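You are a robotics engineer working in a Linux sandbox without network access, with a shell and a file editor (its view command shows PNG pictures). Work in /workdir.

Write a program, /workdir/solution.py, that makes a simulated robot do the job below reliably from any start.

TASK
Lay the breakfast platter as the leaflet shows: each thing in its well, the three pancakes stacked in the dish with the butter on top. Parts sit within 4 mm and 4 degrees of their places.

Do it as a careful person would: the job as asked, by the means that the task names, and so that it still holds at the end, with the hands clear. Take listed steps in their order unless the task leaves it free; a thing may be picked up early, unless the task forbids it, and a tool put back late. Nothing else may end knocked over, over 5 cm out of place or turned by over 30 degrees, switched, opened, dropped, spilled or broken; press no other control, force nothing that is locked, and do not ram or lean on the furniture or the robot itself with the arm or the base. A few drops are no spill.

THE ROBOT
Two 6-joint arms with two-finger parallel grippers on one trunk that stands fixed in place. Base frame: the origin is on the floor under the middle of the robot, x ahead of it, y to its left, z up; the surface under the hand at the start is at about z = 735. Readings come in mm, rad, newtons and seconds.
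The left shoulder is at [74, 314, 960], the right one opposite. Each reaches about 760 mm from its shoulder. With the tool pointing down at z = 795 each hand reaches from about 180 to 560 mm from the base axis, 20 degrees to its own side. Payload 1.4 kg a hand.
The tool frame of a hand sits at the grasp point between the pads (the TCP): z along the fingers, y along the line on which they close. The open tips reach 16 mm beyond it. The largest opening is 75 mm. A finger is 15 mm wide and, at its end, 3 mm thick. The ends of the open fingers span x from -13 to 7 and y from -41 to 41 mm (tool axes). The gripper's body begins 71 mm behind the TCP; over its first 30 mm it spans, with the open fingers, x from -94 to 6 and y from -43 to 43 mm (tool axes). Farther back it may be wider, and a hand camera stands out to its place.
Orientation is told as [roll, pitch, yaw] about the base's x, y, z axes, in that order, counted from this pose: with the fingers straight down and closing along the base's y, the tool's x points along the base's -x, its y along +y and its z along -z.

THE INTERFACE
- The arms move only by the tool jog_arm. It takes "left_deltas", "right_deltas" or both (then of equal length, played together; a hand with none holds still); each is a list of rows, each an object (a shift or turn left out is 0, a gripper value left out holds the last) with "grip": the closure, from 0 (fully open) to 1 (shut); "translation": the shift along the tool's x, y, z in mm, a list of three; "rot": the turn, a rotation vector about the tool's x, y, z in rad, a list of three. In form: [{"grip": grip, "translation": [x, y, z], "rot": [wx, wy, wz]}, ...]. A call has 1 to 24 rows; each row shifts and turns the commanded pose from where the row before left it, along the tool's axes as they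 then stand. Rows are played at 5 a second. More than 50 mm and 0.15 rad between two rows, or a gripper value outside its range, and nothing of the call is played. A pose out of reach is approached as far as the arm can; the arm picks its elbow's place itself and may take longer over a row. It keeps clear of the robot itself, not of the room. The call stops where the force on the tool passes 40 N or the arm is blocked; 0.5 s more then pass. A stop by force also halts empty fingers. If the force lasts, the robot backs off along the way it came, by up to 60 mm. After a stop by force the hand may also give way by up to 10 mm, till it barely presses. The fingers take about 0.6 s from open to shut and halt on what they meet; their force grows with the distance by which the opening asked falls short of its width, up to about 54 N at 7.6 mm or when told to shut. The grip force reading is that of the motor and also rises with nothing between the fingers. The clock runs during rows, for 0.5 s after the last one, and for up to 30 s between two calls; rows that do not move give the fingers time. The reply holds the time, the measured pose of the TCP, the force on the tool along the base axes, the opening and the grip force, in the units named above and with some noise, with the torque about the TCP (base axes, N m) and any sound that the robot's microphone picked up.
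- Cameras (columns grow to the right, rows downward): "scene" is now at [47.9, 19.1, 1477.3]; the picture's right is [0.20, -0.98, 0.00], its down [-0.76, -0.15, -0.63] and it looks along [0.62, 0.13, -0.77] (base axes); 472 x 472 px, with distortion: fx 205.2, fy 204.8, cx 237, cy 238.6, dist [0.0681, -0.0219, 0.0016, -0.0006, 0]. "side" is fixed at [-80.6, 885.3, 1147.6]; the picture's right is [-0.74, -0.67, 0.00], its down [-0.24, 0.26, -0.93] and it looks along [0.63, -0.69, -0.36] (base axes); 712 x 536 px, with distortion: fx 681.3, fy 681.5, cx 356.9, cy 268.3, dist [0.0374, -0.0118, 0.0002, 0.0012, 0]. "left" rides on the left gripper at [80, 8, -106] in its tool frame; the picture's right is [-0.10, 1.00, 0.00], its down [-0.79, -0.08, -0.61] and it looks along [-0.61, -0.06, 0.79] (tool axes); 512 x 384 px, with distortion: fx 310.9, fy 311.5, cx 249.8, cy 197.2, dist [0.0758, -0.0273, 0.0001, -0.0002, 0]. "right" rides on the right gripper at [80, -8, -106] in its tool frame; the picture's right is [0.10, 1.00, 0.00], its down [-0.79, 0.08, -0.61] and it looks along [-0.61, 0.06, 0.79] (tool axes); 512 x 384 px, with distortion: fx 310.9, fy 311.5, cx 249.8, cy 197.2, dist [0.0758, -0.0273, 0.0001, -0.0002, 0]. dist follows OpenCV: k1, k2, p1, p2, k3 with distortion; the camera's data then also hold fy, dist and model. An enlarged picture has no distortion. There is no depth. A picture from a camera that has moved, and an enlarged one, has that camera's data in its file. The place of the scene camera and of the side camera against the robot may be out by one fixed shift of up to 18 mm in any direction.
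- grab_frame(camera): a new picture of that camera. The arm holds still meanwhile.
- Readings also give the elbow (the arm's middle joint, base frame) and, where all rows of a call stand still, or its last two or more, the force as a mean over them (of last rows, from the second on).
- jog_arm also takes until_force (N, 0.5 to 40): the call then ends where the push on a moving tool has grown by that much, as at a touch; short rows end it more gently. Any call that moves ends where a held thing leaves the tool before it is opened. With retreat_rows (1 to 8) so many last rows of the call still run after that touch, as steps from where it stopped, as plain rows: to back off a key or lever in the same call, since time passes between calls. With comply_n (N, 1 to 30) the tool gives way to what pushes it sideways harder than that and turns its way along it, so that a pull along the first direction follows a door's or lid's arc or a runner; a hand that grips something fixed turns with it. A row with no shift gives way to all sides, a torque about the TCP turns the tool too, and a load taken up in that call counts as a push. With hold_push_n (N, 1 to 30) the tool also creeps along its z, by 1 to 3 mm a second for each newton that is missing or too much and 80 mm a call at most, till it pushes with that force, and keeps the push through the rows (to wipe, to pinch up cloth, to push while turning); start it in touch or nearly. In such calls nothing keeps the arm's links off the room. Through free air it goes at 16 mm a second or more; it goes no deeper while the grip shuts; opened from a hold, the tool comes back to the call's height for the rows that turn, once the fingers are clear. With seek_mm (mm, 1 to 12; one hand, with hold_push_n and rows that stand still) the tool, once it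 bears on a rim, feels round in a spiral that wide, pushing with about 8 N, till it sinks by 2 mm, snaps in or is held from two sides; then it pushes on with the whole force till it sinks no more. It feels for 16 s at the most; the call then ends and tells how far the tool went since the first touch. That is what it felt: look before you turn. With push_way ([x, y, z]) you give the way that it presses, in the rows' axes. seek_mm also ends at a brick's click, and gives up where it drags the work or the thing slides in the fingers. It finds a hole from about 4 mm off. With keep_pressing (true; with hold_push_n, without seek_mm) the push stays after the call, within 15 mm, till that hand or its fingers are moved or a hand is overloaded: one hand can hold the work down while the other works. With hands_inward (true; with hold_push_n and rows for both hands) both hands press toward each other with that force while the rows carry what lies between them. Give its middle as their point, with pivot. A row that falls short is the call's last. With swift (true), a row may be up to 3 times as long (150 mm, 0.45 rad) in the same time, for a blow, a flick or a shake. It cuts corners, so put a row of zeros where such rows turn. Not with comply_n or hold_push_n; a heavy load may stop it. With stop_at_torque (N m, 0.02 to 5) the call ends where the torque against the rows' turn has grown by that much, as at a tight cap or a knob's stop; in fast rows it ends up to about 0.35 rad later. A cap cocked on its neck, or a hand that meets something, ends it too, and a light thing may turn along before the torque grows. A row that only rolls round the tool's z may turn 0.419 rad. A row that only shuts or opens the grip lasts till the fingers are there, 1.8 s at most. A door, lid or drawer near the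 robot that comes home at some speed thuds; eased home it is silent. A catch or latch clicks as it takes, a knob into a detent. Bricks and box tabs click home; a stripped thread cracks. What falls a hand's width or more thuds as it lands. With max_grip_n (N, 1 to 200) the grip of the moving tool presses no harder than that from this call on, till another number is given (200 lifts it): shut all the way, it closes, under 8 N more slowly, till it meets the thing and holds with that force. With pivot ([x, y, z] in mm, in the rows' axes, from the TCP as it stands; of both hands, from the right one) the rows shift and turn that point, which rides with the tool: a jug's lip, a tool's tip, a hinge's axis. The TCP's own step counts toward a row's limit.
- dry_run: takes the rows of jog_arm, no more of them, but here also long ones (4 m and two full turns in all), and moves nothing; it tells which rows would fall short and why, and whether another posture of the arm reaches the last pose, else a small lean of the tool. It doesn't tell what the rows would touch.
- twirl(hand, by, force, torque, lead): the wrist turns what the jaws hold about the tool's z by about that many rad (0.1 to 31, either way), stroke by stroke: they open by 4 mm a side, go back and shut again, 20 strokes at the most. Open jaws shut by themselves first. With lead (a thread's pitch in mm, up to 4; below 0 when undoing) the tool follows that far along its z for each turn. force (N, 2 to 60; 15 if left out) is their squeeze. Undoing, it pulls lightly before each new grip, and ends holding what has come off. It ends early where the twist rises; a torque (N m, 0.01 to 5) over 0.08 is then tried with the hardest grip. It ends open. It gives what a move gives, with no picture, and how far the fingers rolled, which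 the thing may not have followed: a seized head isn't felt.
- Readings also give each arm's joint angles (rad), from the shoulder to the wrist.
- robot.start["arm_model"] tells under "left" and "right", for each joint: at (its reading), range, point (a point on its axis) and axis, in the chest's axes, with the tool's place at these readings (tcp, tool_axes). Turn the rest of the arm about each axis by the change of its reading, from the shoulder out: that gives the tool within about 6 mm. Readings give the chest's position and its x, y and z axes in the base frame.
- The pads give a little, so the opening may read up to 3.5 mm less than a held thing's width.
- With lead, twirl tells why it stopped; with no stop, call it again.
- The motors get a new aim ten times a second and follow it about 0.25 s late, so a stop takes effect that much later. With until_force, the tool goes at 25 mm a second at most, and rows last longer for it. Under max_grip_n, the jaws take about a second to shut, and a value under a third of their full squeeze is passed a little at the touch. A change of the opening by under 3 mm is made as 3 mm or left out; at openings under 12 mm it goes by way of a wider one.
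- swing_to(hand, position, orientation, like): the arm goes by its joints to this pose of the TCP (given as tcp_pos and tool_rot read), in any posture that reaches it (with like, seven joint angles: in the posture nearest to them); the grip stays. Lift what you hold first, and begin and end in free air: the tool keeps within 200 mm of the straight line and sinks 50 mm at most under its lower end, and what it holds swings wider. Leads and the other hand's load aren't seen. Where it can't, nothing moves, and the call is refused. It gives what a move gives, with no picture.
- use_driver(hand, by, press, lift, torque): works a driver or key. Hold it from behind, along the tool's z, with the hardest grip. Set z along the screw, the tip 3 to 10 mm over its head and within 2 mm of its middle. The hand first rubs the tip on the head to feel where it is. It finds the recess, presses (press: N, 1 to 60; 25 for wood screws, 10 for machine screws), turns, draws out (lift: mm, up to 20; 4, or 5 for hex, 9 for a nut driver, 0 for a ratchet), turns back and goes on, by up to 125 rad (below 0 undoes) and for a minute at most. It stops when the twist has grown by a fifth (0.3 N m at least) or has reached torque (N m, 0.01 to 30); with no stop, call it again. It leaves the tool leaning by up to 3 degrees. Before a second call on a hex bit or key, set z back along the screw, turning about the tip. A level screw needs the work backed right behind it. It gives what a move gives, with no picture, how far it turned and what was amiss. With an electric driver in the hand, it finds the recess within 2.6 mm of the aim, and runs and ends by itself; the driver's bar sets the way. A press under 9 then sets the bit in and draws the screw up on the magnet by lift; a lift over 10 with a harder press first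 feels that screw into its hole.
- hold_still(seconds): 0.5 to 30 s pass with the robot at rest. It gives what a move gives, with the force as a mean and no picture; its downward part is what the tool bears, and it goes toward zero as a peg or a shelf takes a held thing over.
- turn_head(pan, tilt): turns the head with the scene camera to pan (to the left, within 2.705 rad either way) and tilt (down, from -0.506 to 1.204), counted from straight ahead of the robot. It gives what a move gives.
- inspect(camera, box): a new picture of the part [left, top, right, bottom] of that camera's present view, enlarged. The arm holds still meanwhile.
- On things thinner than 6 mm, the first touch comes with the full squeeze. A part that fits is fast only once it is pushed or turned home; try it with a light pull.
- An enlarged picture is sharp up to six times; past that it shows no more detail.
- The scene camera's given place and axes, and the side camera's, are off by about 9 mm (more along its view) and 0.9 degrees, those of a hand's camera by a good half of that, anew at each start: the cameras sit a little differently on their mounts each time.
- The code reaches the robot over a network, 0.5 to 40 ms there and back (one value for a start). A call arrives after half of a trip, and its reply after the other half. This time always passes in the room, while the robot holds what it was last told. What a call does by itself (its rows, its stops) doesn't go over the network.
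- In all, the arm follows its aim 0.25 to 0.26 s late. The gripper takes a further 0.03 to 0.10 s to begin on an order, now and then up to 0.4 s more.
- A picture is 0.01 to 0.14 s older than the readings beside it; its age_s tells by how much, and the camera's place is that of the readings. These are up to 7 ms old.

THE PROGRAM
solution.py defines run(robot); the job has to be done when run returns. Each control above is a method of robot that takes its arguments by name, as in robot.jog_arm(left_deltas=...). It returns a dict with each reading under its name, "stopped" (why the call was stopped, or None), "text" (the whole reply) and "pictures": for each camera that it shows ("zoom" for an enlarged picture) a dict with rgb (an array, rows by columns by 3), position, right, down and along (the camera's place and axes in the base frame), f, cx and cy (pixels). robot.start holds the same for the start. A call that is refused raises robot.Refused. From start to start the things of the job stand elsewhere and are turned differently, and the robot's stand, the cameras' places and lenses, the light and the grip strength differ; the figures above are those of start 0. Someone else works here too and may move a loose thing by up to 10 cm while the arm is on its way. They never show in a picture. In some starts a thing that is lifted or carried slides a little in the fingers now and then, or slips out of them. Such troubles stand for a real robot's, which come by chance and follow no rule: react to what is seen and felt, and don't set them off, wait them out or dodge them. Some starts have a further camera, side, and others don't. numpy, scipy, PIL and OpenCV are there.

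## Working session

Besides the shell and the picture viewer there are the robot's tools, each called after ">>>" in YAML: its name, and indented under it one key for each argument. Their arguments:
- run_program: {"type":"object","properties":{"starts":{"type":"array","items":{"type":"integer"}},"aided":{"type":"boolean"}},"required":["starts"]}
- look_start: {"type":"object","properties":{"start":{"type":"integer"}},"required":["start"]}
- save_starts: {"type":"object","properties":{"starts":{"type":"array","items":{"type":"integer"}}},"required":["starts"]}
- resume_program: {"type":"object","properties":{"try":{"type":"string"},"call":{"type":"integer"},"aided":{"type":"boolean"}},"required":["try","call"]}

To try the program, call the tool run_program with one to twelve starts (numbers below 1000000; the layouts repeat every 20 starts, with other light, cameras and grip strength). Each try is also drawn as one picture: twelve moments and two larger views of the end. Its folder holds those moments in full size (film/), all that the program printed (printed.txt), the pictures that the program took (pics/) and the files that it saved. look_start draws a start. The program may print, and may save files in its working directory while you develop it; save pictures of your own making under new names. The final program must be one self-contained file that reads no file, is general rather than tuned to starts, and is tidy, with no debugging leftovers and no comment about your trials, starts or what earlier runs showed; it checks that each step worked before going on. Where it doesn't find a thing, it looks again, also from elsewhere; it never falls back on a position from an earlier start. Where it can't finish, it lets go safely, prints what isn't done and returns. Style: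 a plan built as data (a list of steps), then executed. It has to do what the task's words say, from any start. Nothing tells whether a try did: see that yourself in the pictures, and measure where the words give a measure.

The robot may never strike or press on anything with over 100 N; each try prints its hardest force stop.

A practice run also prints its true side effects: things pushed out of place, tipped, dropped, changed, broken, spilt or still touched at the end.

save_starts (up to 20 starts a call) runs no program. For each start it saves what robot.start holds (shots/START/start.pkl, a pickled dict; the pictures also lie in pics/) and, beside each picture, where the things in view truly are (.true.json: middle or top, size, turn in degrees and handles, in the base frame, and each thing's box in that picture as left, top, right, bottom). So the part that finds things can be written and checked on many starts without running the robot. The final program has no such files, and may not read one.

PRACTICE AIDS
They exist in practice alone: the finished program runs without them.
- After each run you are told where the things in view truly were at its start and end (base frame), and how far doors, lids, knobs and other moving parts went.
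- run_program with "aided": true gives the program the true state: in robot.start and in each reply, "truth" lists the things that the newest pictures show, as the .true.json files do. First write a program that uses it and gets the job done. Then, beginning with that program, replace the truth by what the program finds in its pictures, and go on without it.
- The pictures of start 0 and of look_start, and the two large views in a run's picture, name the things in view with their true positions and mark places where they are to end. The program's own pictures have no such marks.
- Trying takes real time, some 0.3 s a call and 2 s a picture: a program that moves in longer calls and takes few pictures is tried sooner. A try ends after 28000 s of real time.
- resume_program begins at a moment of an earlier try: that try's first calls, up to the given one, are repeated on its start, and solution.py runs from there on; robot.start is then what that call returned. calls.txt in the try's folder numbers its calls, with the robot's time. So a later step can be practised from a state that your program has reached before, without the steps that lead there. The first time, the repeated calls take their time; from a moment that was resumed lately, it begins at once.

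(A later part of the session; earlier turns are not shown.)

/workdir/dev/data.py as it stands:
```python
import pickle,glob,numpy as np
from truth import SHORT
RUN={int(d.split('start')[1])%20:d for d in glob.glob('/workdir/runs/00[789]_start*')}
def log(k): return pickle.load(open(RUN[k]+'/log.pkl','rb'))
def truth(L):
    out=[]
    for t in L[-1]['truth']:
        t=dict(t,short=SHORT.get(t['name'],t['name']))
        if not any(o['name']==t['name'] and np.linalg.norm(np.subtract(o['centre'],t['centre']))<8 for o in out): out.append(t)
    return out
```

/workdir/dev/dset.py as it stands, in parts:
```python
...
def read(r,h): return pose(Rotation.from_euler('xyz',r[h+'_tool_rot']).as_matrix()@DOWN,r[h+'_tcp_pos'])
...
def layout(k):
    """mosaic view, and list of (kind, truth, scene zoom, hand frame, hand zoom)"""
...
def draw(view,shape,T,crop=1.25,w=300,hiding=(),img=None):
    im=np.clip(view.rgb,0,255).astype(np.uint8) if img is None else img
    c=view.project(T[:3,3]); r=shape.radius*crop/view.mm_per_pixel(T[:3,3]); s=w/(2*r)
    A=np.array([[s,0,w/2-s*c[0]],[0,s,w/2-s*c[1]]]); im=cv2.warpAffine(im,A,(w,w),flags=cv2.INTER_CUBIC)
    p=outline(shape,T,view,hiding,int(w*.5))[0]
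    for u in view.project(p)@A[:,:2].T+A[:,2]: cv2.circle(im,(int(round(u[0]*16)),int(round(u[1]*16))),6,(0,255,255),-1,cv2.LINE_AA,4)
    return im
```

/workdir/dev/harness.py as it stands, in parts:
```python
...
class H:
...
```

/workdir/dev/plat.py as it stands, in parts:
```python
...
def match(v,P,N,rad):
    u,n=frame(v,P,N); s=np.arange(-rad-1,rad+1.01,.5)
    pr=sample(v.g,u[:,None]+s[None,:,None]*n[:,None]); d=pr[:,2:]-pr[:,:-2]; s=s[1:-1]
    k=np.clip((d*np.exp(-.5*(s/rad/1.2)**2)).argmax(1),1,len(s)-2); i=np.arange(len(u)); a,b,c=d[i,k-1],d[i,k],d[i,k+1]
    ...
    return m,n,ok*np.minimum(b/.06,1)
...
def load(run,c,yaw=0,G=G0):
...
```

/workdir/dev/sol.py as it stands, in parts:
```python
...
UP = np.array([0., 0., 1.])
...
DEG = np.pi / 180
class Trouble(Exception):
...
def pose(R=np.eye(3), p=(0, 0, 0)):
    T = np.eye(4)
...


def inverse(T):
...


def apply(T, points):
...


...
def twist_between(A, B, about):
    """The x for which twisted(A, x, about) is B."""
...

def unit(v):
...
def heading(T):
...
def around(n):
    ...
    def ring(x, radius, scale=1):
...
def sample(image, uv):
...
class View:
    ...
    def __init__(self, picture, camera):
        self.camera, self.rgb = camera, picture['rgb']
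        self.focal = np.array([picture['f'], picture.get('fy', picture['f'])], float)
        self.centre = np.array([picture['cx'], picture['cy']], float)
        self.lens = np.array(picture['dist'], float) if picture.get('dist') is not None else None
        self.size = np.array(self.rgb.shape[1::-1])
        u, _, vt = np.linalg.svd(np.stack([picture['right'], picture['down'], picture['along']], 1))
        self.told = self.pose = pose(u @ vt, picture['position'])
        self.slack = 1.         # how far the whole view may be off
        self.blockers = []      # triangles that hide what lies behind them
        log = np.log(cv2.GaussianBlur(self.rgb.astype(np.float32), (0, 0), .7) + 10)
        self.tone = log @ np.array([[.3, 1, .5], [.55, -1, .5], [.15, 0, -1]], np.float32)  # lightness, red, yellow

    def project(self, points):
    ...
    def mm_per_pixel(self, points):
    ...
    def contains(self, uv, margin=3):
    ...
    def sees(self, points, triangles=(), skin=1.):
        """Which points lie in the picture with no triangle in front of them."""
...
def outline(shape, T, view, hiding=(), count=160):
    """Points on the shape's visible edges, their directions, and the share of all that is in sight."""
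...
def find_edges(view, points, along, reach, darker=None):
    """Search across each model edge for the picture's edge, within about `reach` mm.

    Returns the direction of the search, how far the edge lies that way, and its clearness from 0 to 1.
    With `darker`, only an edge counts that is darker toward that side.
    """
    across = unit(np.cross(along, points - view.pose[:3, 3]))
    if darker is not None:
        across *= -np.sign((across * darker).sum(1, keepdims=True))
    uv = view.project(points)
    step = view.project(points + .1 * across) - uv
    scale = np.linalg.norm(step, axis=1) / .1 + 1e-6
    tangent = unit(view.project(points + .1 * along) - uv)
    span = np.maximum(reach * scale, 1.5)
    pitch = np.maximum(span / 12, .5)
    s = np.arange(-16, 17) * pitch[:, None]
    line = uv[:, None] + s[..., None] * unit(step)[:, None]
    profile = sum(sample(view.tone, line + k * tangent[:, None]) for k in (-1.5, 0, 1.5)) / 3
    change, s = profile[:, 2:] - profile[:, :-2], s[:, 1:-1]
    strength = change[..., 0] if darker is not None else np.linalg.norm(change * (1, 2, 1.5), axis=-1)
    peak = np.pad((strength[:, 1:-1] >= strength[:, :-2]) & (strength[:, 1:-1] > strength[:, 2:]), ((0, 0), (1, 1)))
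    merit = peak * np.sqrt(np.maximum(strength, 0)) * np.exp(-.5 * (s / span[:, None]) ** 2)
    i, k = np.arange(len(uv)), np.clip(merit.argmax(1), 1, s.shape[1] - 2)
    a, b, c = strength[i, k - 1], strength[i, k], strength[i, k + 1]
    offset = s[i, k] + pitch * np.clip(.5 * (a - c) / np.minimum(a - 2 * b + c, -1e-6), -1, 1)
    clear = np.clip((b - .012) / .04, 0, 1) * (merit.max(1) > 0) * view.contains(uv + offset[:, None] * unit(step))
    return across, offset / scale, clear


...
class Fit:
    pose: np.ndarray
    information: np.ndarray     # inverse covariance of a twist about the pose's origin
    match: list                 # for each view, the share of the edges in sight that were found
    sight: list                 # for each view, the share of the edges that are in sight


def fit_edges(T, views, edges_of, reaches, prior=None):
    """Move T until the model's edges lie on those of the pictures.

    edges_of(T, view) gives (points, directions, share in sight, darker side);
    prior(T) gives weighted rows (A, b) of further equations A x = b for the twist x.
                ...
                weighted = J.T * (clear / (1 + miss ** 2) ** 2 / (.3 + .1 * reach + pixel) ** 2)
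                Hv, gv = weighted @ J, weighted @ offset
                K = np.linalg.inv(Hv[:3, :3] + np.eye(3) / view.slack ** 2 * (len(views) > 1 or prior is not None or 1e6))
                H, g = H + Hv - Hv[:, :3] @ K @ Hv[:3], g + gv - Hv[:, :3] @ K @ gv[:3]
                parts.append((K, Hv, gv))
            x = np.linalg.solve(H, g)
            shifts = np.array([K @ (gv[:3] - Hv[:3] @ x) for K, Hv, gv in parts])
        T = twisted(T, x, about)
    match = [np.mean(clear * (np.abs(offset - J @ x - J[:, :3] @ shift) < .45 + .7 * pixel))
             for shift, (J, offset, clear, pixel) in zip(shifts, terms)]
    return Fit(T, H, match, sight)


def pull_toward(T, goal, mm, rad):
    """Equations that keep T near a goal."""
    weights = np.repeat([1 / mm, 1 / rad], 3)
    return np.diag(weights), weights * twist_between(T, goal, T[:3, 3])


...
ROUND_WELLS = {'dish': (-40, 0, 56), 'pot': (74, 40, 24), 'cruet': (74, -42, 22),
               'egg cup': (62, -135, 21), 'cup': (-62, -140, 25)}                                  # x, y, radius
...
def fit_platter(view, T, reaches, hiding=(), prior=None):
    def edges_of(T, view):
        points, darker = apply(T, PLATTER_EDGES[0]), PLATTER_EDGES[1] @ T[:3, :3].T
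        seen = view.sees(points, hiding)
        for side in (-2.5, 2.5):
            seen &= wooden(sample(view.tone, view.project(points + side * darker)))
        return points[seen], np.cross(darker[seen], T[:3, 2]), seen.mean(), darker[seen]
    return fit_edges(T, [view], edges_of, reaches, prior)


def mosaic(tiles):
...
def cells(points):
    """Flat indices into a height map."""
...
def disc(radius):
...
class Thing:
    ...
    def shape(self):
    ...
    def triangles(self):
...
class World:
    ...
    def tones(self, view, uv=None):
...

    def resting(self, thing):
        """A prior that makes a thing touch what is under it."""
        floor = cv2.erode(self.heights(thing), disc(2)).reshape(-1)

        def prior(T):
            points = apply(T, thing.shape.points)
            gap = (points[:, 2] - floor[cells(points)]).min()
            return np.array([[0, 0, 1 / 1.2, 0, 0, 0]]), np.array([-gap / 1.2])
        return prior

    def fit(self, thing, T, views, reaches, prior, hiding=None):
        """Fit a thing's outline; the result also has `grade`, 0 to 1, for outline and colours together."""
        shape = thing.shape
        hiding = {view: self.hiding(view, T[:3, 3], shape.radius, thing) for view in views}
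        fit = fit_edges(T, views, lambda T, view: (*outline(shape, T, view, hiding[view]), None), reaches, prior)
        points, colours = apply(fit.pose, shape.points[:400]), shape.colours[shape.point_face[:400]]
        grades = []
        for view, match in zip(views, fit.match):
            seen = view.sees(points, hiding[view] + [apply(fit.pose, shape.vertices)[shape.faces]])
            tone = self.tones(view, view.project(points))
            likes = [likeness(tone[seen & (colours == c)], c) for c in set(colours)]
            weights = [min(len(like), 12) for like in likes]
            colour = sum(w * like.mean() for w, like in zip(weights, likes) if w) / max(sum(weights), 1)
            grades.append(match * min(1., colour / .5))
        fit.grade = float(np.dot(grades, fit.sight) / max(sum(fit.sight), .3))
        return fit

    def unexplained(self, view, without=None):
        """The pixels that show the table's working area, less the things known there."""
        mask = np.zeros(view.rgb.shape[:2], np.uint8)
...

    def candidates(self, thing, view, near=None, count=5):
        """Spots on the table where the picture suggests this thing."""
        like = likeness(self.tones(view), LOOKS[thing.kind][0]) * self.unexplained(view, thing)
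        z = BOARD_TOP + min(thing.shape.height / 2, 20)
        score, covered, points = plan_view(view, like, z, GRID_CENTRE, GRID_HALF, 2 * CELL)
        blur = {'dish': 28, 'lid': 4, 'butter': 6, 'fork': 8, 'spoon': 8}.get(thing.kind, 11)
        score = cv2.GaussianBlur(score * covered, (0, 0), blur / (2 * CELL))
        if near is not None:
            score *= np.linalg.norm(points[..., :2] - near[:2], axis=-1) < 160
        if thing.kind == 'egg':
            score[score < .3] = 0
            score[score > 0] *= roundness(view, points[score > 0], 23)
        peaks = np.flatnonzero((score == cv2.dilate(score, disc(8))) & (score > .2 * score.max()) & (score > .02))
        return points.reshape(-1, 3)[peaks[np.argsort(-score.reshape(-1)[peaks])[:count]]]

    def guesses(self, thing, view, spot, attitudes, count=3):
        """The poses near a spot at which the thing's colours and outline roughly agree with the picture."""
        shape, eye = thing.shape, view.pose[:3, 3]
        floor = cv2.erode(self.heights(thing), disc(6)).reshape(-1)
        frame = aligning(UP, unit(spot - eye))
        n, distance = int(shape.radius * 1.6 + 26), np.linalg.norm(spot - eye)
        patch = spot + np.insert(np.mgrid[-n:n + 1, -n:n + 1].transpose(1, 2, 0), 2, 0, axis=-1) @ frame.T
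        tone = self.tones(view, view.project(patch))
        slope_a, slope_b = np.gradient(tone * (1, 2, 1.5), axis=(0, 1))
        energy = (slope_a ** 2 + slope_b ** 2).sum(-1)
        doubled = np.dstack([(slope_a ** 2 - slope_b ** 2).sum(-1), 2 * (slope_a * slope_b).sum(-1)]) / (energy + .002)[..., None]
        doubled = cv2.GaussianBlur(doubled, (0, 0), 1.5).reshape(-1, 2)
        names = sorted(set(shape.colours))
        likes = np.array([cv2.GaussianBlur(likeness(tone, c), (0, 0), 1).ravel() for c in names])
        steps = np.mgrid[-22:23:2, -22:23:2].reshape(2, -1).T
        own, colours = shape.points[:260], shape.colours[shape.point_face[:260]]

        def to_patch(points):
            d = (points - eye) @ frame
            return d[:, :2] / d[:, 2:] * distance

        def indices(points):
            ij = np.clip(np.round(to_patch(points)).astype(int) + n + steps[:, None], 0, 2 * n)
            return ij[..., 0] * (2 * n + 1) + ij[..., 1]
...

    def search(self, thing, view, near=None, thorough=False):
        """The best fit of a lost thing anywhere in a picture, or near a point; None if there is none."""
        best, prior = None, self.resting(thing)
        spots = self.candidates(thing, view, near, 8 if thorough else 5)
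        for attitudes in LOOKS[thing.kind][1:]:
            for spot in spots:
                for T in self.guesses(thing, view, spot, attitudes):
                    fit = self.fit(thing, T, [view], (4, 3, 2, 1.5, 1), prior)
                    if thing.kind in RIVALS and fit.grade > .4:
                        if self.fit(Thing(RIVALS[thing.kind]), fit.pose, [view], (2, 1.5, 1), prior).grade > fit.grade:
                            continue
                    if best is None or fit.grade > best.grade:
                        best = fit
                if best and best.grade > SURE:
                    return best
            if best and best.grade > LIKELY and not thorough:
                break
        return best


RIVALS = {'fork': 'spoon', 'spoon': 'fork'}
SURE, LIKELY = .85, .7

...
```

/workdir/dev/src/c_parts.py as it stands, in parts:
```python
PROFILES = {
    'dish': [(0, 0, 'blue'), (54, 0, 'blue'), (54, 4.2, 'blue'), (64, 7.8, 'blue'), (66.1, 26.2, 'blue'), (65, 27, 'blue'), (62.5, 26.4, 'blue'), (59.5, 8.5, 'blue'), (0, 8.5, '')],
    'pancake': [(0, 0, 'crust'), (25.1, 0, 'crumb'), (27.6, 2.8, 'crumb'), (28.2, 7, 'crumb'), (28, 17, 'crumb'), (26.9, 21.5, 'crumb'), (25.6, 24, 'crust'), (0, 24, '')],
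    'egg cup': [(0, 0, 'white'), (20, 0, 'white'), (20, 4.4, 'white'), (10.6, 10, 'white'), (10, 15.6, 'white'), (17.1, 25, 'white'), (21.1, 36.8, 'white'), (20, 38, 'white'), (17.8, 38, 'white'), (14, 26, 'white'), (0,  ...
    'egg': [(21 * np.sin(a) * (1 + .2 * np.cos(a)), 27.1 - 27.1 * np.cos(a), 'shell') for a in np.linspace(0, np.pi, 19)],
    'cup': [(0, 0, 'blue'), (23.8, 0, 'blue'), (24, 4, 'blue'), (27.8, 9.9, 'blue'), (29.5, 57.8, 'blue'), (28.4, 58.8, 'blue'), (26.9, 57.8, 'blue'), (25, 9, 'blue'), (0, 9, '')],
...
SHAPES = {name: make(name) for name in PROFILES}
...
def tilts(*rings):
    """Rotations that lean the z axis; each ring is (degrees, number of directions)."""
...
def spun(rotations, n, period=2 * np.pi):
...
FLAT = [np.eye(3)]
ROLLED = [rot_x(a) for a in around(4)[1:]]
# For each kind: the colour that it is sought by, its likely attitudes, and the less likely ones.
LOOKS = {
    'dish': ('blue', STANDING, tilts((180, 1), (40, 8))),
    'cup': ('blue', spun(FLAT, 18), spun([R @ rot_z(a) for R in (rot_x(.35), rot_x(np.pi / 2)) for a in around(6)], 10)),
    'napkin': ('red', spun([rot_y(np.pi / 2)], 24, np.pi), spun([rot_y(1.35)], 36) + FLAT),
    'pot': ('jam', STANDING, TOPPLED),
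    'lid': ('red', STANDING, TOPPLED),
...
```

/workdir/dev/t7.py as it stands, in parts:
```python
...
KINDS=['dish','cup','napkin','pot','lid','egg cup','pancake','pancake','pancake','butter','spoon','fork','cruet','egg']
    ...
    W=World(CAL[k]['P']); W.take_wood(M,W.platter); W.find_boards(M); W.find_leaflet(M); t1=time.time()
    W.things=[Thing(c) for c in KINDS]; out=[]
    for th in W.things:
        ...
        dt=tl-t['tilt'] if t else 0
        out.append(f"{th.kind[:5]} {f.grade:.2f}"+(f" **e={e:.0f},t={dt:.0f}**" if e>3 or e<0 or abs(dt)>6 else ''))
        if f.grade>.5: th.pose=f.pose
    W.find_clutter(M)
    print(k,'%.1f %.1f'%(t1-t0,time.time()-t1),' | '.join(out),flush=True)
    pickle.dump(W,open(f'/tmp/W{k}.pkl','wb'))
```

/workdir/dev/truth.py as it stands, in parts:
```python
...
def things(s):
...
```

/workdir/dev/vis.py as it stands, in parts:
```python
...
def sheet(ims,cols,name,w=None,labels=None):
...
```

```bash
cd /workdir/dev; python - <<'E'
s=open('src/c_parts.py').read()
s=s.replace("(66.1, 26.2, 'blue'), (65, 27, 'blue'), (62.5, 26.4, 'blue'), (59.5, 8.5, 'blue'), (0, 8.5, '')","(66.1, 26, 'blue'), (64.8, 27, 'blue'), (62.5, 26, 'blue'), (60.6, 9.9, 'blue'), (0, 9.9, '')")
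s=s.replace("(14, 26, 'white'), (0, 22, '')","(14, 26.5, 'white'), (0, 22, '')")
s=s.replace("(21 * np.sin(a) * (1 + .2 * np.cos(a)), 27.1 - 27.1 * np.cos(a), 'shell')","(21 * np.sin(a) * (1 + .21 * np.cos(a) - .03 * np.cos(a) ** 3), 27.1 * (1 - np.cos(a)), 'shell')")
s=s.replace("# For each kind: the colour","""# Turns about a thing's own axes that change its outline little, and the faces that it can rest on.
LOOKALIKES = {'cup': spun(FLAT, 18)[1:], 'egg': tilts((40, 6), (80, 8), (130, 6), (180, 1)), 'butter': tilts((18, 6))}
BOXES = ('butter', 'fork', 'spoon')
# For each kind: the colour""")
open('src/c_parts.py','w').write(s)
s=open('src/d_vision.py').read()
s=s.replace("""        self.blockers = []      # triangles that hide what lies behind them
""","""        self.blockers = []      # triangles that hide what lies behind them
        self.taken = None       # pixels whose edges belong to something else
""")
s=s.replace("""    clear = np.clip((b - .012) / .04, 0, 1) * (merit.max(1) > 0) * view.contains(uv + offset[:, None] * unit(step))
""","""    uv = uv + offset[:, None] * unit(step)
    clear = np.clip((b - .012) / .04, 0, 1) * (merit.max(1) > 0) * view.contains(uv)
    if view.taken is not None and darker is None:
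        clear *= sample(view.taken, uv) == 0
""")
open('src/d_vision.py','w').write(s)
s=open('src/g_world.py').read()
a=s.index("    def resting(self, thing):"); b=s.index("    def fit(self, thing")
s=s[:a]+'''    def resting(self, thing):
        """A prior that makes a thing touch what is under it, and lie flat where that is flat."""
        heights = self.heights(thing)
        floor, bumps = cv2.erode(heights, disc(2)).reshape(-1), cv2.dilate(heights, disc(2)).reshape(-1)

        def prior(T):
            points = apply(T, thing.shape.points)
            under = cells(points)
            gap = (points[:, 2] - floor[under]).min()
            up = T[2, :3]
            faces = np.vstack([np.eye(3), -np.eye(3)]) if thing.kind in BOXES else np.array([UP, -UP, unit(up * (1, 1, 0))])
            lean = np.cross(T[:3, :3] @ faces[(faces @ up).argmax()], UP)
            flat = bumps[under].max() - floor[under].min() < 1 and np.linalg.norm(lean) < .35
            stiff = 0 if thing.kind == 'egg' else 1 / DEG if flat else .2 / DEG if thing.kind in RIVALS else .04 / DEG
            return np.diag([0, 0, 1 / 1.2, stiff, stiff, 0]), np.r_[0, 0, -gap / 1.2, stiff * lean]
        return prior

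    def mark_wells(self, view):
        """Keep the wells' rims from being taken for the outlines of things."""
        view.taken = np.zeros(view.rgb.shape[:2], np.uint8)
        for x, y, r in ROUND_WELLS.values():
            a = around(60)
            rim = apply(self.platter, np.c_[x + r * np.cos(a), y + r * np.sin(a), 0 * a])
            uv = view.project(rim)
            if view.contains(uv, -200).all():
                width = int(2 + 1.2 / view.mm_per_pixel(rim).mean())
                cv2.polylines(view.taken, [np.round(uv).astype(np.int32)], True, 1, width)

'''+s[b:]
s=s.replace("""        steps = np.mgrid[-22:23:2, -22:23:2].reshape(2, -1).T
""","""        steps = np.mgrid[-play:play + 1:2, -play:play + 1:2].reshape(2, -1).T
""")
s=s.replace("n, distance = int(shape.radius * 1.6 + 26), np.linalg.norm(spot - eye)","play, distance = int(6 + shape.radius / 4) * 2, np.linalg.norm(spot - eye)\n        n = int(shape.radius * 1.6 + play)")
a=s.index("    def search(self, thing"); b=s.index("RIVALS = {")
s=s[:a]+'''    def search(self, thing, view, near=None):
        """The best fit of a lost thing anywhere in a picture, or near a point; None if there is none."""
        best, prior, reaches = None, self.resting(thing), (4, 3, 2, 1.5, 1)
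        self.mark_wells(view)
        spots = self.candidates(thing, view, near)
        for attitudes in LOOKS[thing.kind][1:]:
            for spot in spots:
                for T in self.guesses(thing, view, spot, attitudes):
                    fit = self.fit(thing, T, [view], reaches, prior)
                    if thing.kind in RIVALS and fit.grade > .4:
                        if self.fit(thing, fit.pose, [view], reaches[2:], prior, SHAPES[RIVALS[thing.kind]]).grade > fit.grade:
                            continue
                    if best is None or fit.grade > best.grade:
                        best = fit
                if best and best.grade > SURE:
                    break
            if best and best.grade > LIKELY:
                break
        view.taken = None
        return best and self.best_lookalike(thing, best.pose, [view], prior)

    def best_lookalike(self, thing, T, views, prior):
        fits = [self.fit(thing, T @ pose(R), views, (2.5, 1.5), prior) for R in FLAT + LOOKALIKES.get(thing.kind, [])]
        fits = [self.fit(thing, fit.pose, views, (2, 1.5, 1, 1), prior) for fit in sorted(fits, key=lambda fit: -fit.merit)[:3]]
        return max(fits, key=lambda fit: fit.merit)


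'''+s[b:]
s=s.replace("SURE, LIKELY = .85, .7","SURE, LIKELY = .88, .75")
s=s.replace("def fit(self, thing, T, views, reaches, prior, hiding=None):","def fit(self, thing, T, views, reaches, prior, shape=None):").replace("""        shape = thing.shape
        hiding = {view""","""        shape = shape or thing.shape
        hiding = {view""")
s=s.replace("""        return fit

    def unexplained""","""        fit.merit = fit.grade + .5 * fit.closeness
        return fit

    def unexplained""")
s=s.replace("def candidates(self, thing, view, near=None, count=5):","def candidates(self, thing, view, near=None, count=7):")
open('src/g_world.py','w').write(s)
s=open('src/d_vision.py').read()
a=s.index("    match = [np.mean("); b=s.index("def pull_toward")
s=s[:a]+'''    misses = [(np.abs(offset - J @ x - J[:, :3] @ shift) / (.45 + .7 * pixel), clear)
              for shift, (J, offset, clear, pixel) in zip(shifts, terms)]
    closeness = np.mean([np.mean(clear / (1 + 16 * miss ** 2)) for miss, clear in misses])
    return Fit(T, H, [np.mean(clear * (miss < 1)) for miss, clear in misses], sight, closeness)


'''+s[b:]
s=s.replace("""that are in sight


def fit_edges""","""that are in sight
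    closeness: float            # 1 if every edge lies exactly on the picture's
    grade: float = 0.           # of a thing: outline and colours together, 0 to 1
    merit: float = 0.           # the same, with credit for closeness


def fit_edges""")
open('src/d_vision.py','w').write(s)
s=open('t7.py').read()
s=s.replace("    pickle.dump(W","    pickle.dump(bad,open(f'/tmp/bad{k}.pkl','wb'))\n    pickle.dump(W").replace("W.things=[Thing(c) for c in KINDS]; out=[]","W.things=[Thing(c) for c in KINDS]; out=[]; bad=[]")
s=s.replace("""(f" **e={e:.0f},t={dt:.0f}**" if e>3 or e<0 or abs(dt)>6 else ''))""","""(f" **e={e:.0f},t={dt:.0f}**" if e>5 or e<0 or abs(dt)>8 else ''))
        if e>5 or abs(dt)>8 or f.grade<.7: bad.append((draw(M,th.shape,f.pose,1.6,240),f'{k} {th.kind} {f.grade:.2f} e{e:.0f} t{dt:.0f}'))""")
s=s.replace("' | '.join(out)","' '.join(o if '*' in o else o[-2:] for o in out)")
open('t7.py','w').write(s)
E
cat > r7.sh <<'E'
cd /workdir/dev; cat src/*.py > sol.py; export OMP_NUM_THREADS=1 OPENBLAS_NUM_THREADS=1; (python t7.py 0 1 2 3 4 5 6 7 8 9 > /tmp/a.txt 2>&1 & python t7.py 10 11 12 13 14 15 16 17 18 19 > /tmp/b.txt 2>&1; wait); cat /tmp/a.txt /tmp/b.txt
python -c "
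from dset import *
B=[b for k in range(20) for b in pickle.load(open(f'/tmp/bad{k}.pkl','rb'))][:32]
sheet([b[0] for b in B],8,'bad',labels=[b[1] for b in B])"
E
bash r7.sh
```

```text
0 0.9 18.0 dish 0.73 **e=5,t=167** 72 78 75 97 88 88 94 94 00 spoon 0.41 **e=843,t=90** fork 0.56 **e=789,t=0** cruet 0.64 **e=174,t=-0** egg 0.98 **e=8,t=-63**
1 0.9 7.4 99 95 76 98 00 86 95 92 98 00 96 00 cruet 0.61 **e=1032,t=90** 00
2 0.9 8.3 90 cup 0.76 **e=20,t=1** 80 82 00 88 95 89 98 00 95 97 cruet 0.58 **e=918,t=43** 00
3 0.9 10.7 97 88 79 98 74 78 92 89 91 88 98 81 71 00
4 0.9 13.9 97 71 89 00 00 87 93 91 67 00 99 82 71 00
5 0.9 12.8 91 92 77 98 85 86 98 94 90 butte 0.89 **e=1,t=-8** 99 75 81 egg 1.00 **e=8,t=116**
6 0.9 12.7 96 91 85 97 98 86 94 92 91 00 99 fork 0.71 **e=3,t=90** cruet 0.59 **e=906,t=47** egg 0.90 **e=10,t=7**
7 0.9 7.0 99 cup 0.79 **e=11,t=0** 97 98 98 89 95 94 96 butte 0.29 **e=18,t=-17** 91 00 83 egg 0.98 **e=16,t=-6**
8 1.0 13.1 93 cup 0.59 **e=15,t=1** 83 93 99 89 89 97 92 92 99 99 80 99
9 0.8 10.2 dish 0.62 **e=9,t=168** 89 65 00 00 egg c 0.82 **e=16,t=1** 97 96 91 00 99 98 cruet 0.47 **e=944,t=-51** egg 1.00 **e=11,t=106**
10 0.9 21.8 96 cup 0.68 **e=20,t=0** 82 00 00 87 89 93 93 99 spoon 0.56 **e=152,t=82** fork 0.36 **e=169,t=1** 87 99
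11 1.0 5.4 95 cup 0.90 **e=23,t=0** 98 98 85 90 93 99 86 99 89 91 86 94
12 0.9 13.3 99 93 70 00 93 91 93 91 91 00 97 fork 0.61 **e=520,t=90** 84 99
13 1.0 11.8 96 88 80 94 90 88 95 94 93 92 00 82 cruet 0.59 **e=1033,t=48** egg 0.95 **e=2,t=-15**
14 0.8 12.1 98 90 96 98 86 egg c 0.37 **e=299,t=180** 94 96 64 00 99 68 86 87
15 0.8 8.5 dish 0.71 **e=7,t=-3** 93 68 98 93 89 96 91 52 99 98 97 77 egg 1.00 **e=6,t=83**
16 0.8 9.4 96 88 74 99 86 87 93 99 95 00 99 00 83 egg 0.96 **e=18,t=-21**
17 0.8 5.5 92 78 84 98 93 91 97 98 99 00 97 98 82 egg 0.94 **e=4,t=-27**
18 0.9 11.3 97 cup 0.86 **e=20,t=0** 69 00 90 87 93 91 97 00 99 82 79 egg 0.99 **e=3,t=170**
19 0.8 7.7 81 cup 0.76 **e=16,t=0** 92 98 99 90 94 96 94 00 99 00 cruet 0.59 **e=132,t=-31** egg 0.97 **e=11,t=1**
```

View /workdir/pics/bad.png

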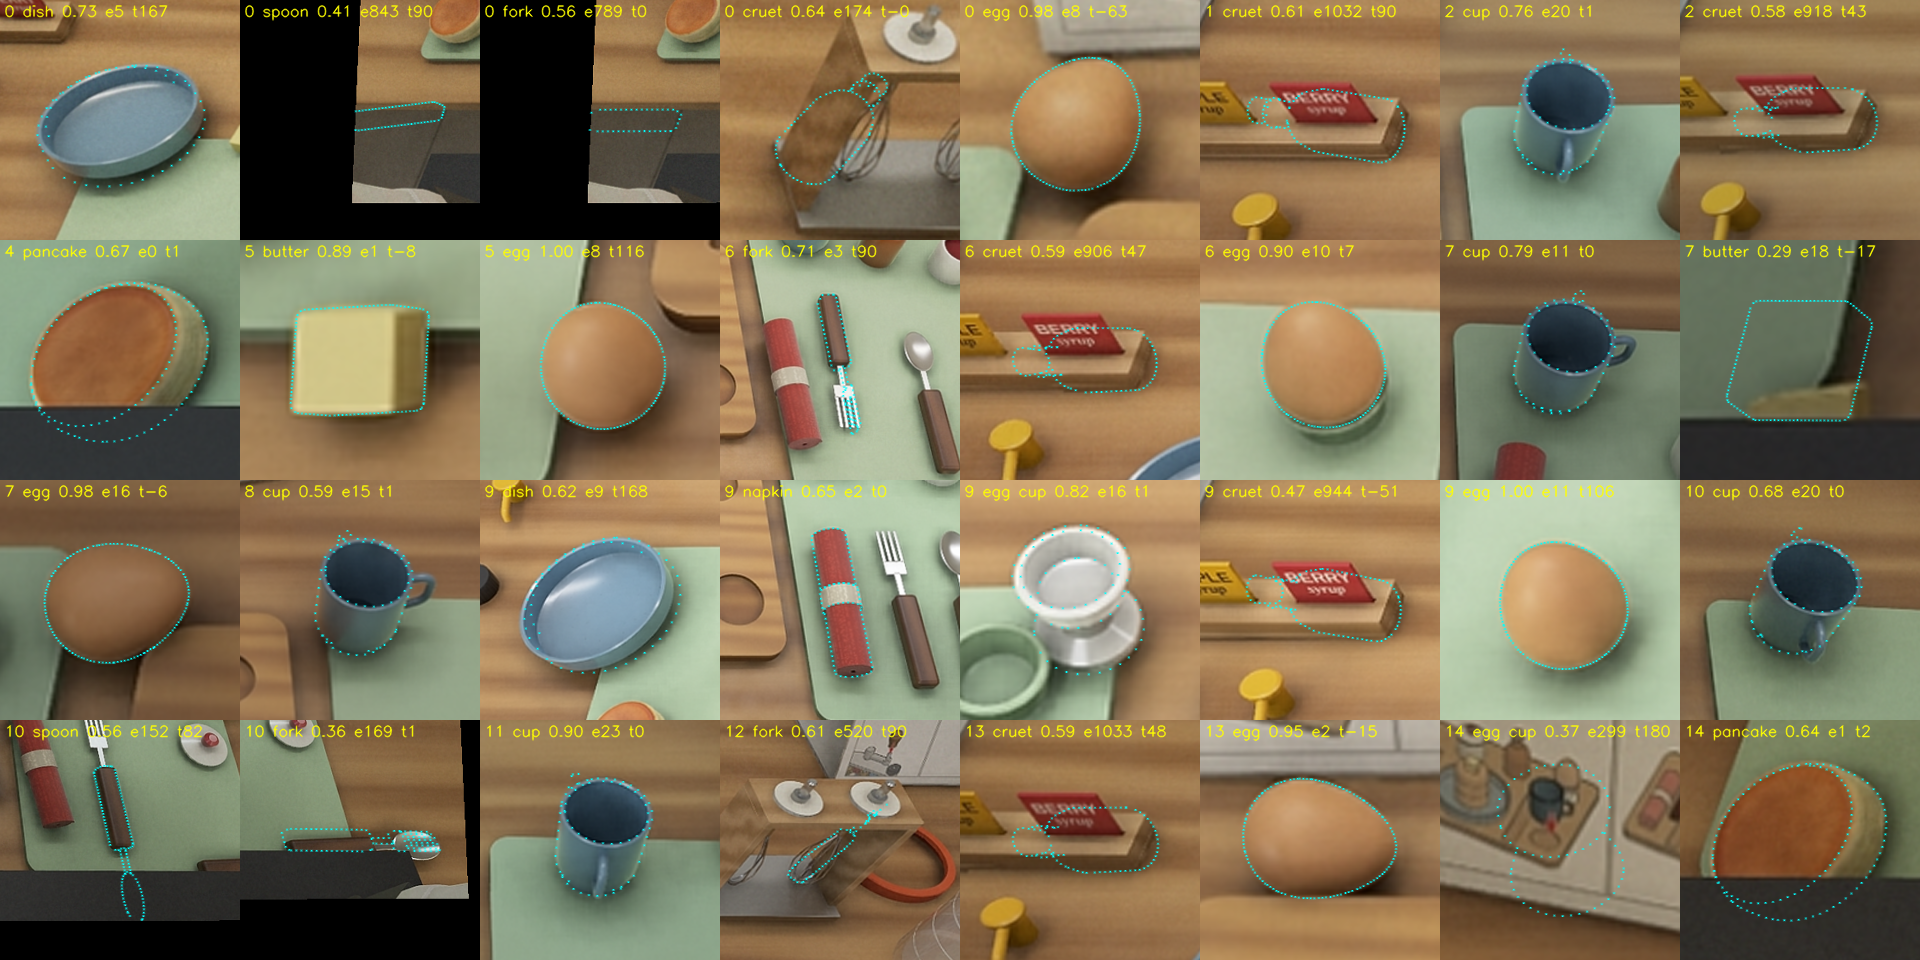

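```bash
cd /workdir/dev; python - <<'E'
s=open('src/g_world.py').read()
s=s.replace("            grades.append(match * min(1., colour / .5))","            grades.append(match * min(1., colour / .5)); fit.colour = colour; fit.per = {c: l.mean() for c, l in zip(set(colours), likes) if len(l) > 3}")
open('src/g_world.py','w').write(s)
E
cat src/*.py > sol.py; cat > t10.py <<'E'
from dset import *
import collections
R=collections.defaultdict(list); ims=[]; REFP={}
for k in range(20):
    M,things,L=layout(k); W=pickle.load(open(f'/tmp/W{k}.pkl','rb')); ref=pickle.load(open(f'/tmp/ref{k}.pkl','rb')); REFP[k]=[(o['kind'],o['pose']) for o in ref]
    W.things=[Thing(o['kind'],o['pose']) for o in ref]
    for th in W.things:
        f=W.fit(th,th.pose,[M],(2,1.5,1),W.resting(th)); sp=W.candidates(th,M); uv=M.project(sp); d=np.linalg.norm(uv-M.project(th.pose[:3,3]),axis=1)*M.mm_per_pixel(th.pose[:3,3]) if len(sp) else [99]
        R[th.kind].append((100*f.match[0],100*f.colour,np.linalg.norm(f.pose[:3,3]-th.pose[:3,3]),np.argmin(d),np.min(d)))
    b=W.boards[0]; ring=W.fixtures[0]; f=fit_edges(ring.pose,[M],lambda T,v:(*outline(ring.shape,T,v),None),(6,5,4,3,2,1),lambda T:(np.diag([0,0,2,200,200,0]),np.diag([0,0,2,200,200,0])@twist_between(T,ring.pose,T[:3,3])))
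    print(k,apply(inverse(b),f.pose[:3,3]),round(f.match[0],2),[np.r_[x[:2,3],heading(x)/DEG].round() for x in W.boards],[(t['centre'][:2],t['yaw']) for t in truth(L) if t['short']=='board'],apply(inverse(W.platter),W.leaflet_edge[:3,3])[:2].round(),round(heading(W.leaflet_edge)/DEG))
pickle.dump(REFP,open('refposes.pkl','wb'))
for k,v in R.items():
    if k=='pancake': v=v[::3]
    print(k); [print('  ',n,' '.join('%3d'%x for x in col)) for n,col in zip(('match','colou','moved','rank ','dist '),np.array(v).T)]
E
python t10.py
```

```text
0 [118.91 -80.55   7.01] 0.68 [array([442., 452.,   1.]), array([ 448., -202.,   -2.])] [([445.0, 453.0], -90.0)] [212.   2.] 3
1 [114.03 -84.26   6.99] 0.65 [array([380., 356.,  -2.]), array([ 400., -296.,   -2.])] [([381.0, 357.0], -93.0)] [226.   0.] -10
2 [115.09 -81.44   7.  ] 0.58 [array([396., 402.,  -1.]), array([ 386., -256.,   -1.])] [([395.0, 403.0], -90.0)] [204.   4.] 0
3 [117.66 -81.11   7.  ] 0.54 [array([444., 402.,  -1.]), array([ 446., -254.,    3.])] [([445.0, 403.0], -90.0)] [227.   7.] -9
4 [115.95 -81.35   7.  ] 0.59 [array([346., 402.,  -1.]), array([ 340., -258.,    2.])] [([345.0, 403.0], -90.0)] [235.   5.] -2
5 [116.69 -80.21   7.01] 0.55 [array([494., 352.,   1.]), array([ 486., -300.,    1.])] [([495.0, 353.0], -90.0)] [227.  18.] -8
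6 [117.47 -79.98   7.  ] 0.42 [array([446., 302.,  -3.]), array([ 444., -352.,    1.])] [([445.0, -353.0], -90.0)] [192.  18.] -3
7 [115.78 -81.59   7.01] 0.69 [array([354., 408.,   1.]), array([ 352., -250.,   -2.])] [([354.0, 407.0], -90.0)] [225.  23.] -8
8 [116.41 -81.07   7.  ] 0.55 [array([444., 402.,  -1.]), array([ 428., -248.,   -2.])] [([430.0, -248.0], -92.0), ([445.0, 403.0], -90.0)] [225. -22.] 10
9 [117.75 -80.7    7.  ] 0.56 [array([392., 302.,  -1.]), array([ 394., -352.,   -1.])] [([397.0, -352.0], -91.0)] [224. -12.] -2
10 [112.72 -82.72   7.  ] 0.48 [array([352., 306.,  -2.]), array([ 342., -354.,   -4.])] [([339.0, -354.0], -94.0)] [184.  27.] -2
11 [118.84 -78.28   7.02] 0.7 [array([500., 448.,   1.]), array([ 488., -208.,   -2.])] [([486.0, -209.0], -93.0), ([505.0, 449.0], -90.0)] [267.  16.] 4
12 [114.04 -82.49   7.  ] 0.56 [array([348., 302.,  -1.]), array([ 344., -350.,    1.])] [([343.0, -352.0], -90.0)] [230.   6.] -2
13 [118.08 -80.01   7.02] 0.67 [array([492., 402.,   1.]), array([ 490., -254.,    3.])] [([491.0, -255.0], -87.0), ([495.0, 403.0], -90.0)] [192.   5.] 1
14 [112.87 -82.69   6.99] 0.66 [array([348., 354.,  -1.]), array([ 350., -304.,   -2.])] [([345.0, 355.0], -90.0)] [242.   5.] -14
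15 [114.33 -80.89   7.  ] 0.59 [array([346., 298.,  -3.]), array([ 342., -360.,   -2.])] [([344.0, 299.0], -92.0), ([341.0, -360.0], -92.0)] [201.   8.] 2
16 [118.12 -78.37   7.01] 0.68 [array([422., 258.,   1.]), array([ 448., -404.,   -3.])] [([423.0, 259.0], -89.0), ([449.0, -404.0], -93.0)] [203.  31.] -2
17 [118.57 -79.42   7.02] 0.69 [array([438., 408.,   2.]), array([ 442., -252.,   -1.])] [([441.0, 409.0], -89.0)] [250. -15.] 2
18 [117.29 -80.61   7.02] 0.66 [array([382., 306.,   1.]), array([ 392., -360.,    2.])] [([395.0, -360.0], -88.0)] [200.   8.] 12
19 [116.64 -77.89   7.  ] 0.43 [array([396., 352.,  -1.]), array([ 392., -302.,   -1.])] [([395.0, -303.0], -90.0), ([395.0, 353.0], -90.0)] [241.  11.] -16
dish
   match  90  98  89  95  97  91  96  97  96  75  96  90  99  93  98  92  97  93  95  92
   colou  68  67  66  74  70  66  65  70  68  71  68  74  68  73  72  75  69  67  67  64
   moved   0   0   0   0   0   0   0   0   0   2   0   2   0   0   0   0   0   0   1   1
   rank    0   0   0   0   0   0   0   0   0   0   0   0   0   0   0   0   0   0   0   0
   dist    4  18  13   9  15   9  11   9   9   8  14  13  14   4  10   6  16  11  12  11
pancake
   match  92  94  94  92  88  91  92  93  96  95  93  84  91  93  90  95  92  98  93  93
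   colou  60  70  65  74  65  55  69  75  68  72  66  72  64  76  75  73  62  54  68  66
   moved   0   0   0   0   0   1   0   0   0   2   0   2   0   0   0   1   1   1   1   1
   rank    0   0   0   0   0   0   0   0   0   0   0   0   0   0   0   0   0   0   0   0
   dist   15   7  10   8   9   3   1  10   6   7   4  12   5   8   7   5   0  13   5   6
butter
   match 100 100 100  98 100  95 100  44  95 100 100  98 100  98 100  99  99 100 100  99
   colou  52  63  60  42  56  40  54  15  47  58  57  70  67  48  57  59  60  66  63  55
   moved   1   0   0   0   1   0   0   1   0   2   0   2   0   0   1   1   0   0   1   1
   rank    0   0   0   0   0   0   0   0   0   0   0   0   0   0   0   0   0   0   0   0
   dist    1   2   1   3   1   3   6  10   3   3   2   4   1   2   2   1   2   0   2   5
egg cup
   match  89  88  89  79  89  86  87  88  88  78  87  90  90  88  81  88  86  90  86  90
   colou  64  80  67  58  76  60  77  75  72  69  70  70  65  75  64  77  66  70  67  67
   moved   0   0   0   1   0   0   0   0   0  10   0   1   0   0   0   1   0   0   1   1
   rank    0   1   0   5   0   3   0   2   0   1   0   3   6   1   5   2   5   3   4   0
   dist    9   4   9  11   4   3   4   3   6  10   3   7   6   7 227   1   3   4   4   4
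egg
   match  96 100 100 100 100 100  89  97  99 100 100 100  98  95  86 100  95  93  99  97
   colou  57  61  55  64  51  57  60  69  53  50  45  45  66  64  76  60  65  58  71  53
   moved   0   0   0   0   0   0   9  13   0   2   0   1   0   1   0   2  16   0   1  11
   rank    3   2   2   2   2   1   1   2   3   0   3   1   3   2   2   2   5   5   2   2
   dist    2   3   2   4   1   3   2   1   2   2   1   1   2   2   4   3   4   2   2   3
cup
   match  91  96  88  88  94  91  95  95  91  91  86  92  97  92  92  96  85  84  89  95
   colou  41  49  43  54  36  55  46  40  30  47  37  49  46  48  49  49  54  50  47  40
   moved   0   0   0   0   0   0   0   0   0   1   0   1   0   0   0   0   0   0   0   0
   rank    0   0   0   0   0   0   0   0   0   0   0   0   0   0   0   0   0   0   0   0
   dist   10  16  12  14  15  14  11  14  14  15  15  15  17  14  16  13  13  16  17  15
cruet
   match  69  80  78  72  71  80  80  84  80  77  87  84  83  74  87  79  81  88  80  78
   colou  44  63  50  55  55  45  61  58  56  55  57  71  69  61  59  58  65  66  64  42
   moved   1   0   0   0   0   1   0   0   0   2   0   2   0   0   0   1   0   0   0   2
   rank    6   4   6   3   5   4   5   6   1   1   6   2   3   5   3   2   4   6   5   4
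   dist  143 174  18  26  15  15 103  20  13  82  22   6  11 230  25  19  10  12  26  60
pot
   match  86  97  97  99 100  98  96  99 100 100 100  99 100 100  98  98  98  99 100  95
   colou  41  58  41  51  63  63  64  63  47  66  50  62  52  49  50  66  62  67  51  54
   moved   0   0   1   1   0   0   0   0   0   2   0   2   0   1   0   0   0   0   1   1
   rank    0   0   0   0   0   0   0   0   0   0   0   0   1   1   0   0   0   0   0   0
   dist    8   8   9  10  10   8  10   8  11   9  13  11  12  12   9   8  11   7  12   9
lid
   match  98 100 100 100 100 100  98  98  98  97 100  98 100  92  92  93  93  96  98  99
   colou  46  49  51  36  53  42  53  64  55  53  57  46  45  50  43  56  47  47  41  54
   moved   0   0   1   0   0   0   0   0   0   1   0   2   0   1   0   0   1   0   0   2
   rank    1   1   0   1   1   1   1   0   0   0   0   0   2   1   1   0   1   1   1   0
   dist    2   3   3   2   3   7   3   4   5   7   2   4   5   7   5   6   9   7   2   2
napkin
   match  86  77  77  93  96  73  94  97  91  71  98  99  68  81  96  70  71  86  69  92
   colou  46  52  47  54  50  52  48  57  50  50  45  54  51  56  55  51  51  54  50  52
   moved   0   0   0   0   0   0   0   0   0   0   0   2   0   0   1   1   0   0   0   0
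   rank    1   1   1   1   1   1   0   0   1   1   0   1   1   1   0   1   1   1   1   0
   dist   34  35  31  32  36  31  28  32  36  33  36  32  31  32  33  34  32  30  32  29
fork
   match  87 100  99  99  96  88  98  99  99  98  97  91  99  99  96  98  98  99  99  99
   colou  61  68  58  54  61  58  67  54  57  67  57  64  55  61  40  51  63  63  50  56
   moved   0   0   0   0   0   0   0   0   0   1   0   1   0   0   0   0   0   0   0   1
   rank    5   0   1   3   0   0   1   1   6   1   0   0   0   6   1   0   2   0   0   3
   dist  278  55  58  14  58  46  36  59  55  53  50  51  39  49  20  55  16  40  49  11
spoon
   match  92  96  94  97  98  99  99  88  98  98  72  90  96 100  98  98  98  98  98  99
   colou  51  66  54  58  64  60  61  66  53  59  30  64  63  66  56  58  63  63  60  54
   moved   0   0   0   0   0   0   0   1   0   1   1   2   0   0   0   1   1   0   0   2
   rank    5   1   0   0   0   0   1   0   2   1   3   1   0   2   2   1   1   2   0   1
   dist  236  12  22  17   7  17  14  52  53  20  56  11  56  20  16  14   8  13  55  23
```

```bash
cd /workdir/dev; cat > t11.py <<'E'
from dset import *
import collections
REFP=pickle.load(open('refposes.pkl','rb')); C=collections.defaultdict(list); rng=np.random.default_rng(0)
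for k in range(20):
    M,things,L=layout(k); W=pickle.load(open(f'/tmp/W{k}.pkl','rb')); W.things=[Thing(*o) for o in REFP[k]]
    for th in W.things:
        p=apply(th.pose,th.shape.points); s=M.sees(p,[th.triangles()]); t=W.tones(M,M.project(p))
        for c in set(th.shape.colours): C[c if c!='red' or th.kind=='napkin' else 'knob'].append(t[s&(th.shape.colours[th.shape.point_face]==c)])
    t=W.tones(M)[W.unexplained(M)>0]; C['bg'].append(t[rng.choice(len(t),20000)])
C={c:np.vstack(v) for c,v in C.items()}; pickle.dump(C,open('/tmp/colours.pkl','wb'))
ims=[]
for c in ('amber','handle','shell','crust','butter','white','blue','red'):
  for (i,j,rx,ry) in ((1,2,(-.7,.7),(-.9,.7)),(0,2,(-1.4,.8),(-.9,.7))):
    def h(x): H=np.histogram2d(x[:,j],x[:,i],120,[ry,rx])[0][::-1]; return (H/H.max())**.35*255
    im=np.dstack([h(C[c]),h(C['bg'])*.8,h(C['bg'])*.8]).astype(np.uint8); im=cv2.resize(im,(360,360),interpolation=cv2.INTER_NEAREST)
    for v in np.arange(-1.4,.81,.2):
        x=int((v-rx[0])/(rx[1]-rx[0])*360); y=int(360-(v-ry[0])/(ry[1]-ry[0])*360); cv2.putText(im,'%.1f'%v,(x-10,355),0,.3,(255,255,255)); cv2.putText(im,'%.1f'%v,(0,y+3),0,.3,(255,255,255))
    cv2.putText(im,c+(' red/yellow' if i else ' light/yellow'),(40,14),0,.5,(255,255,0)); ims.append(im)
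sheet(ims,4,'hist')
E
python t11.py
```

```text
(no output)
```

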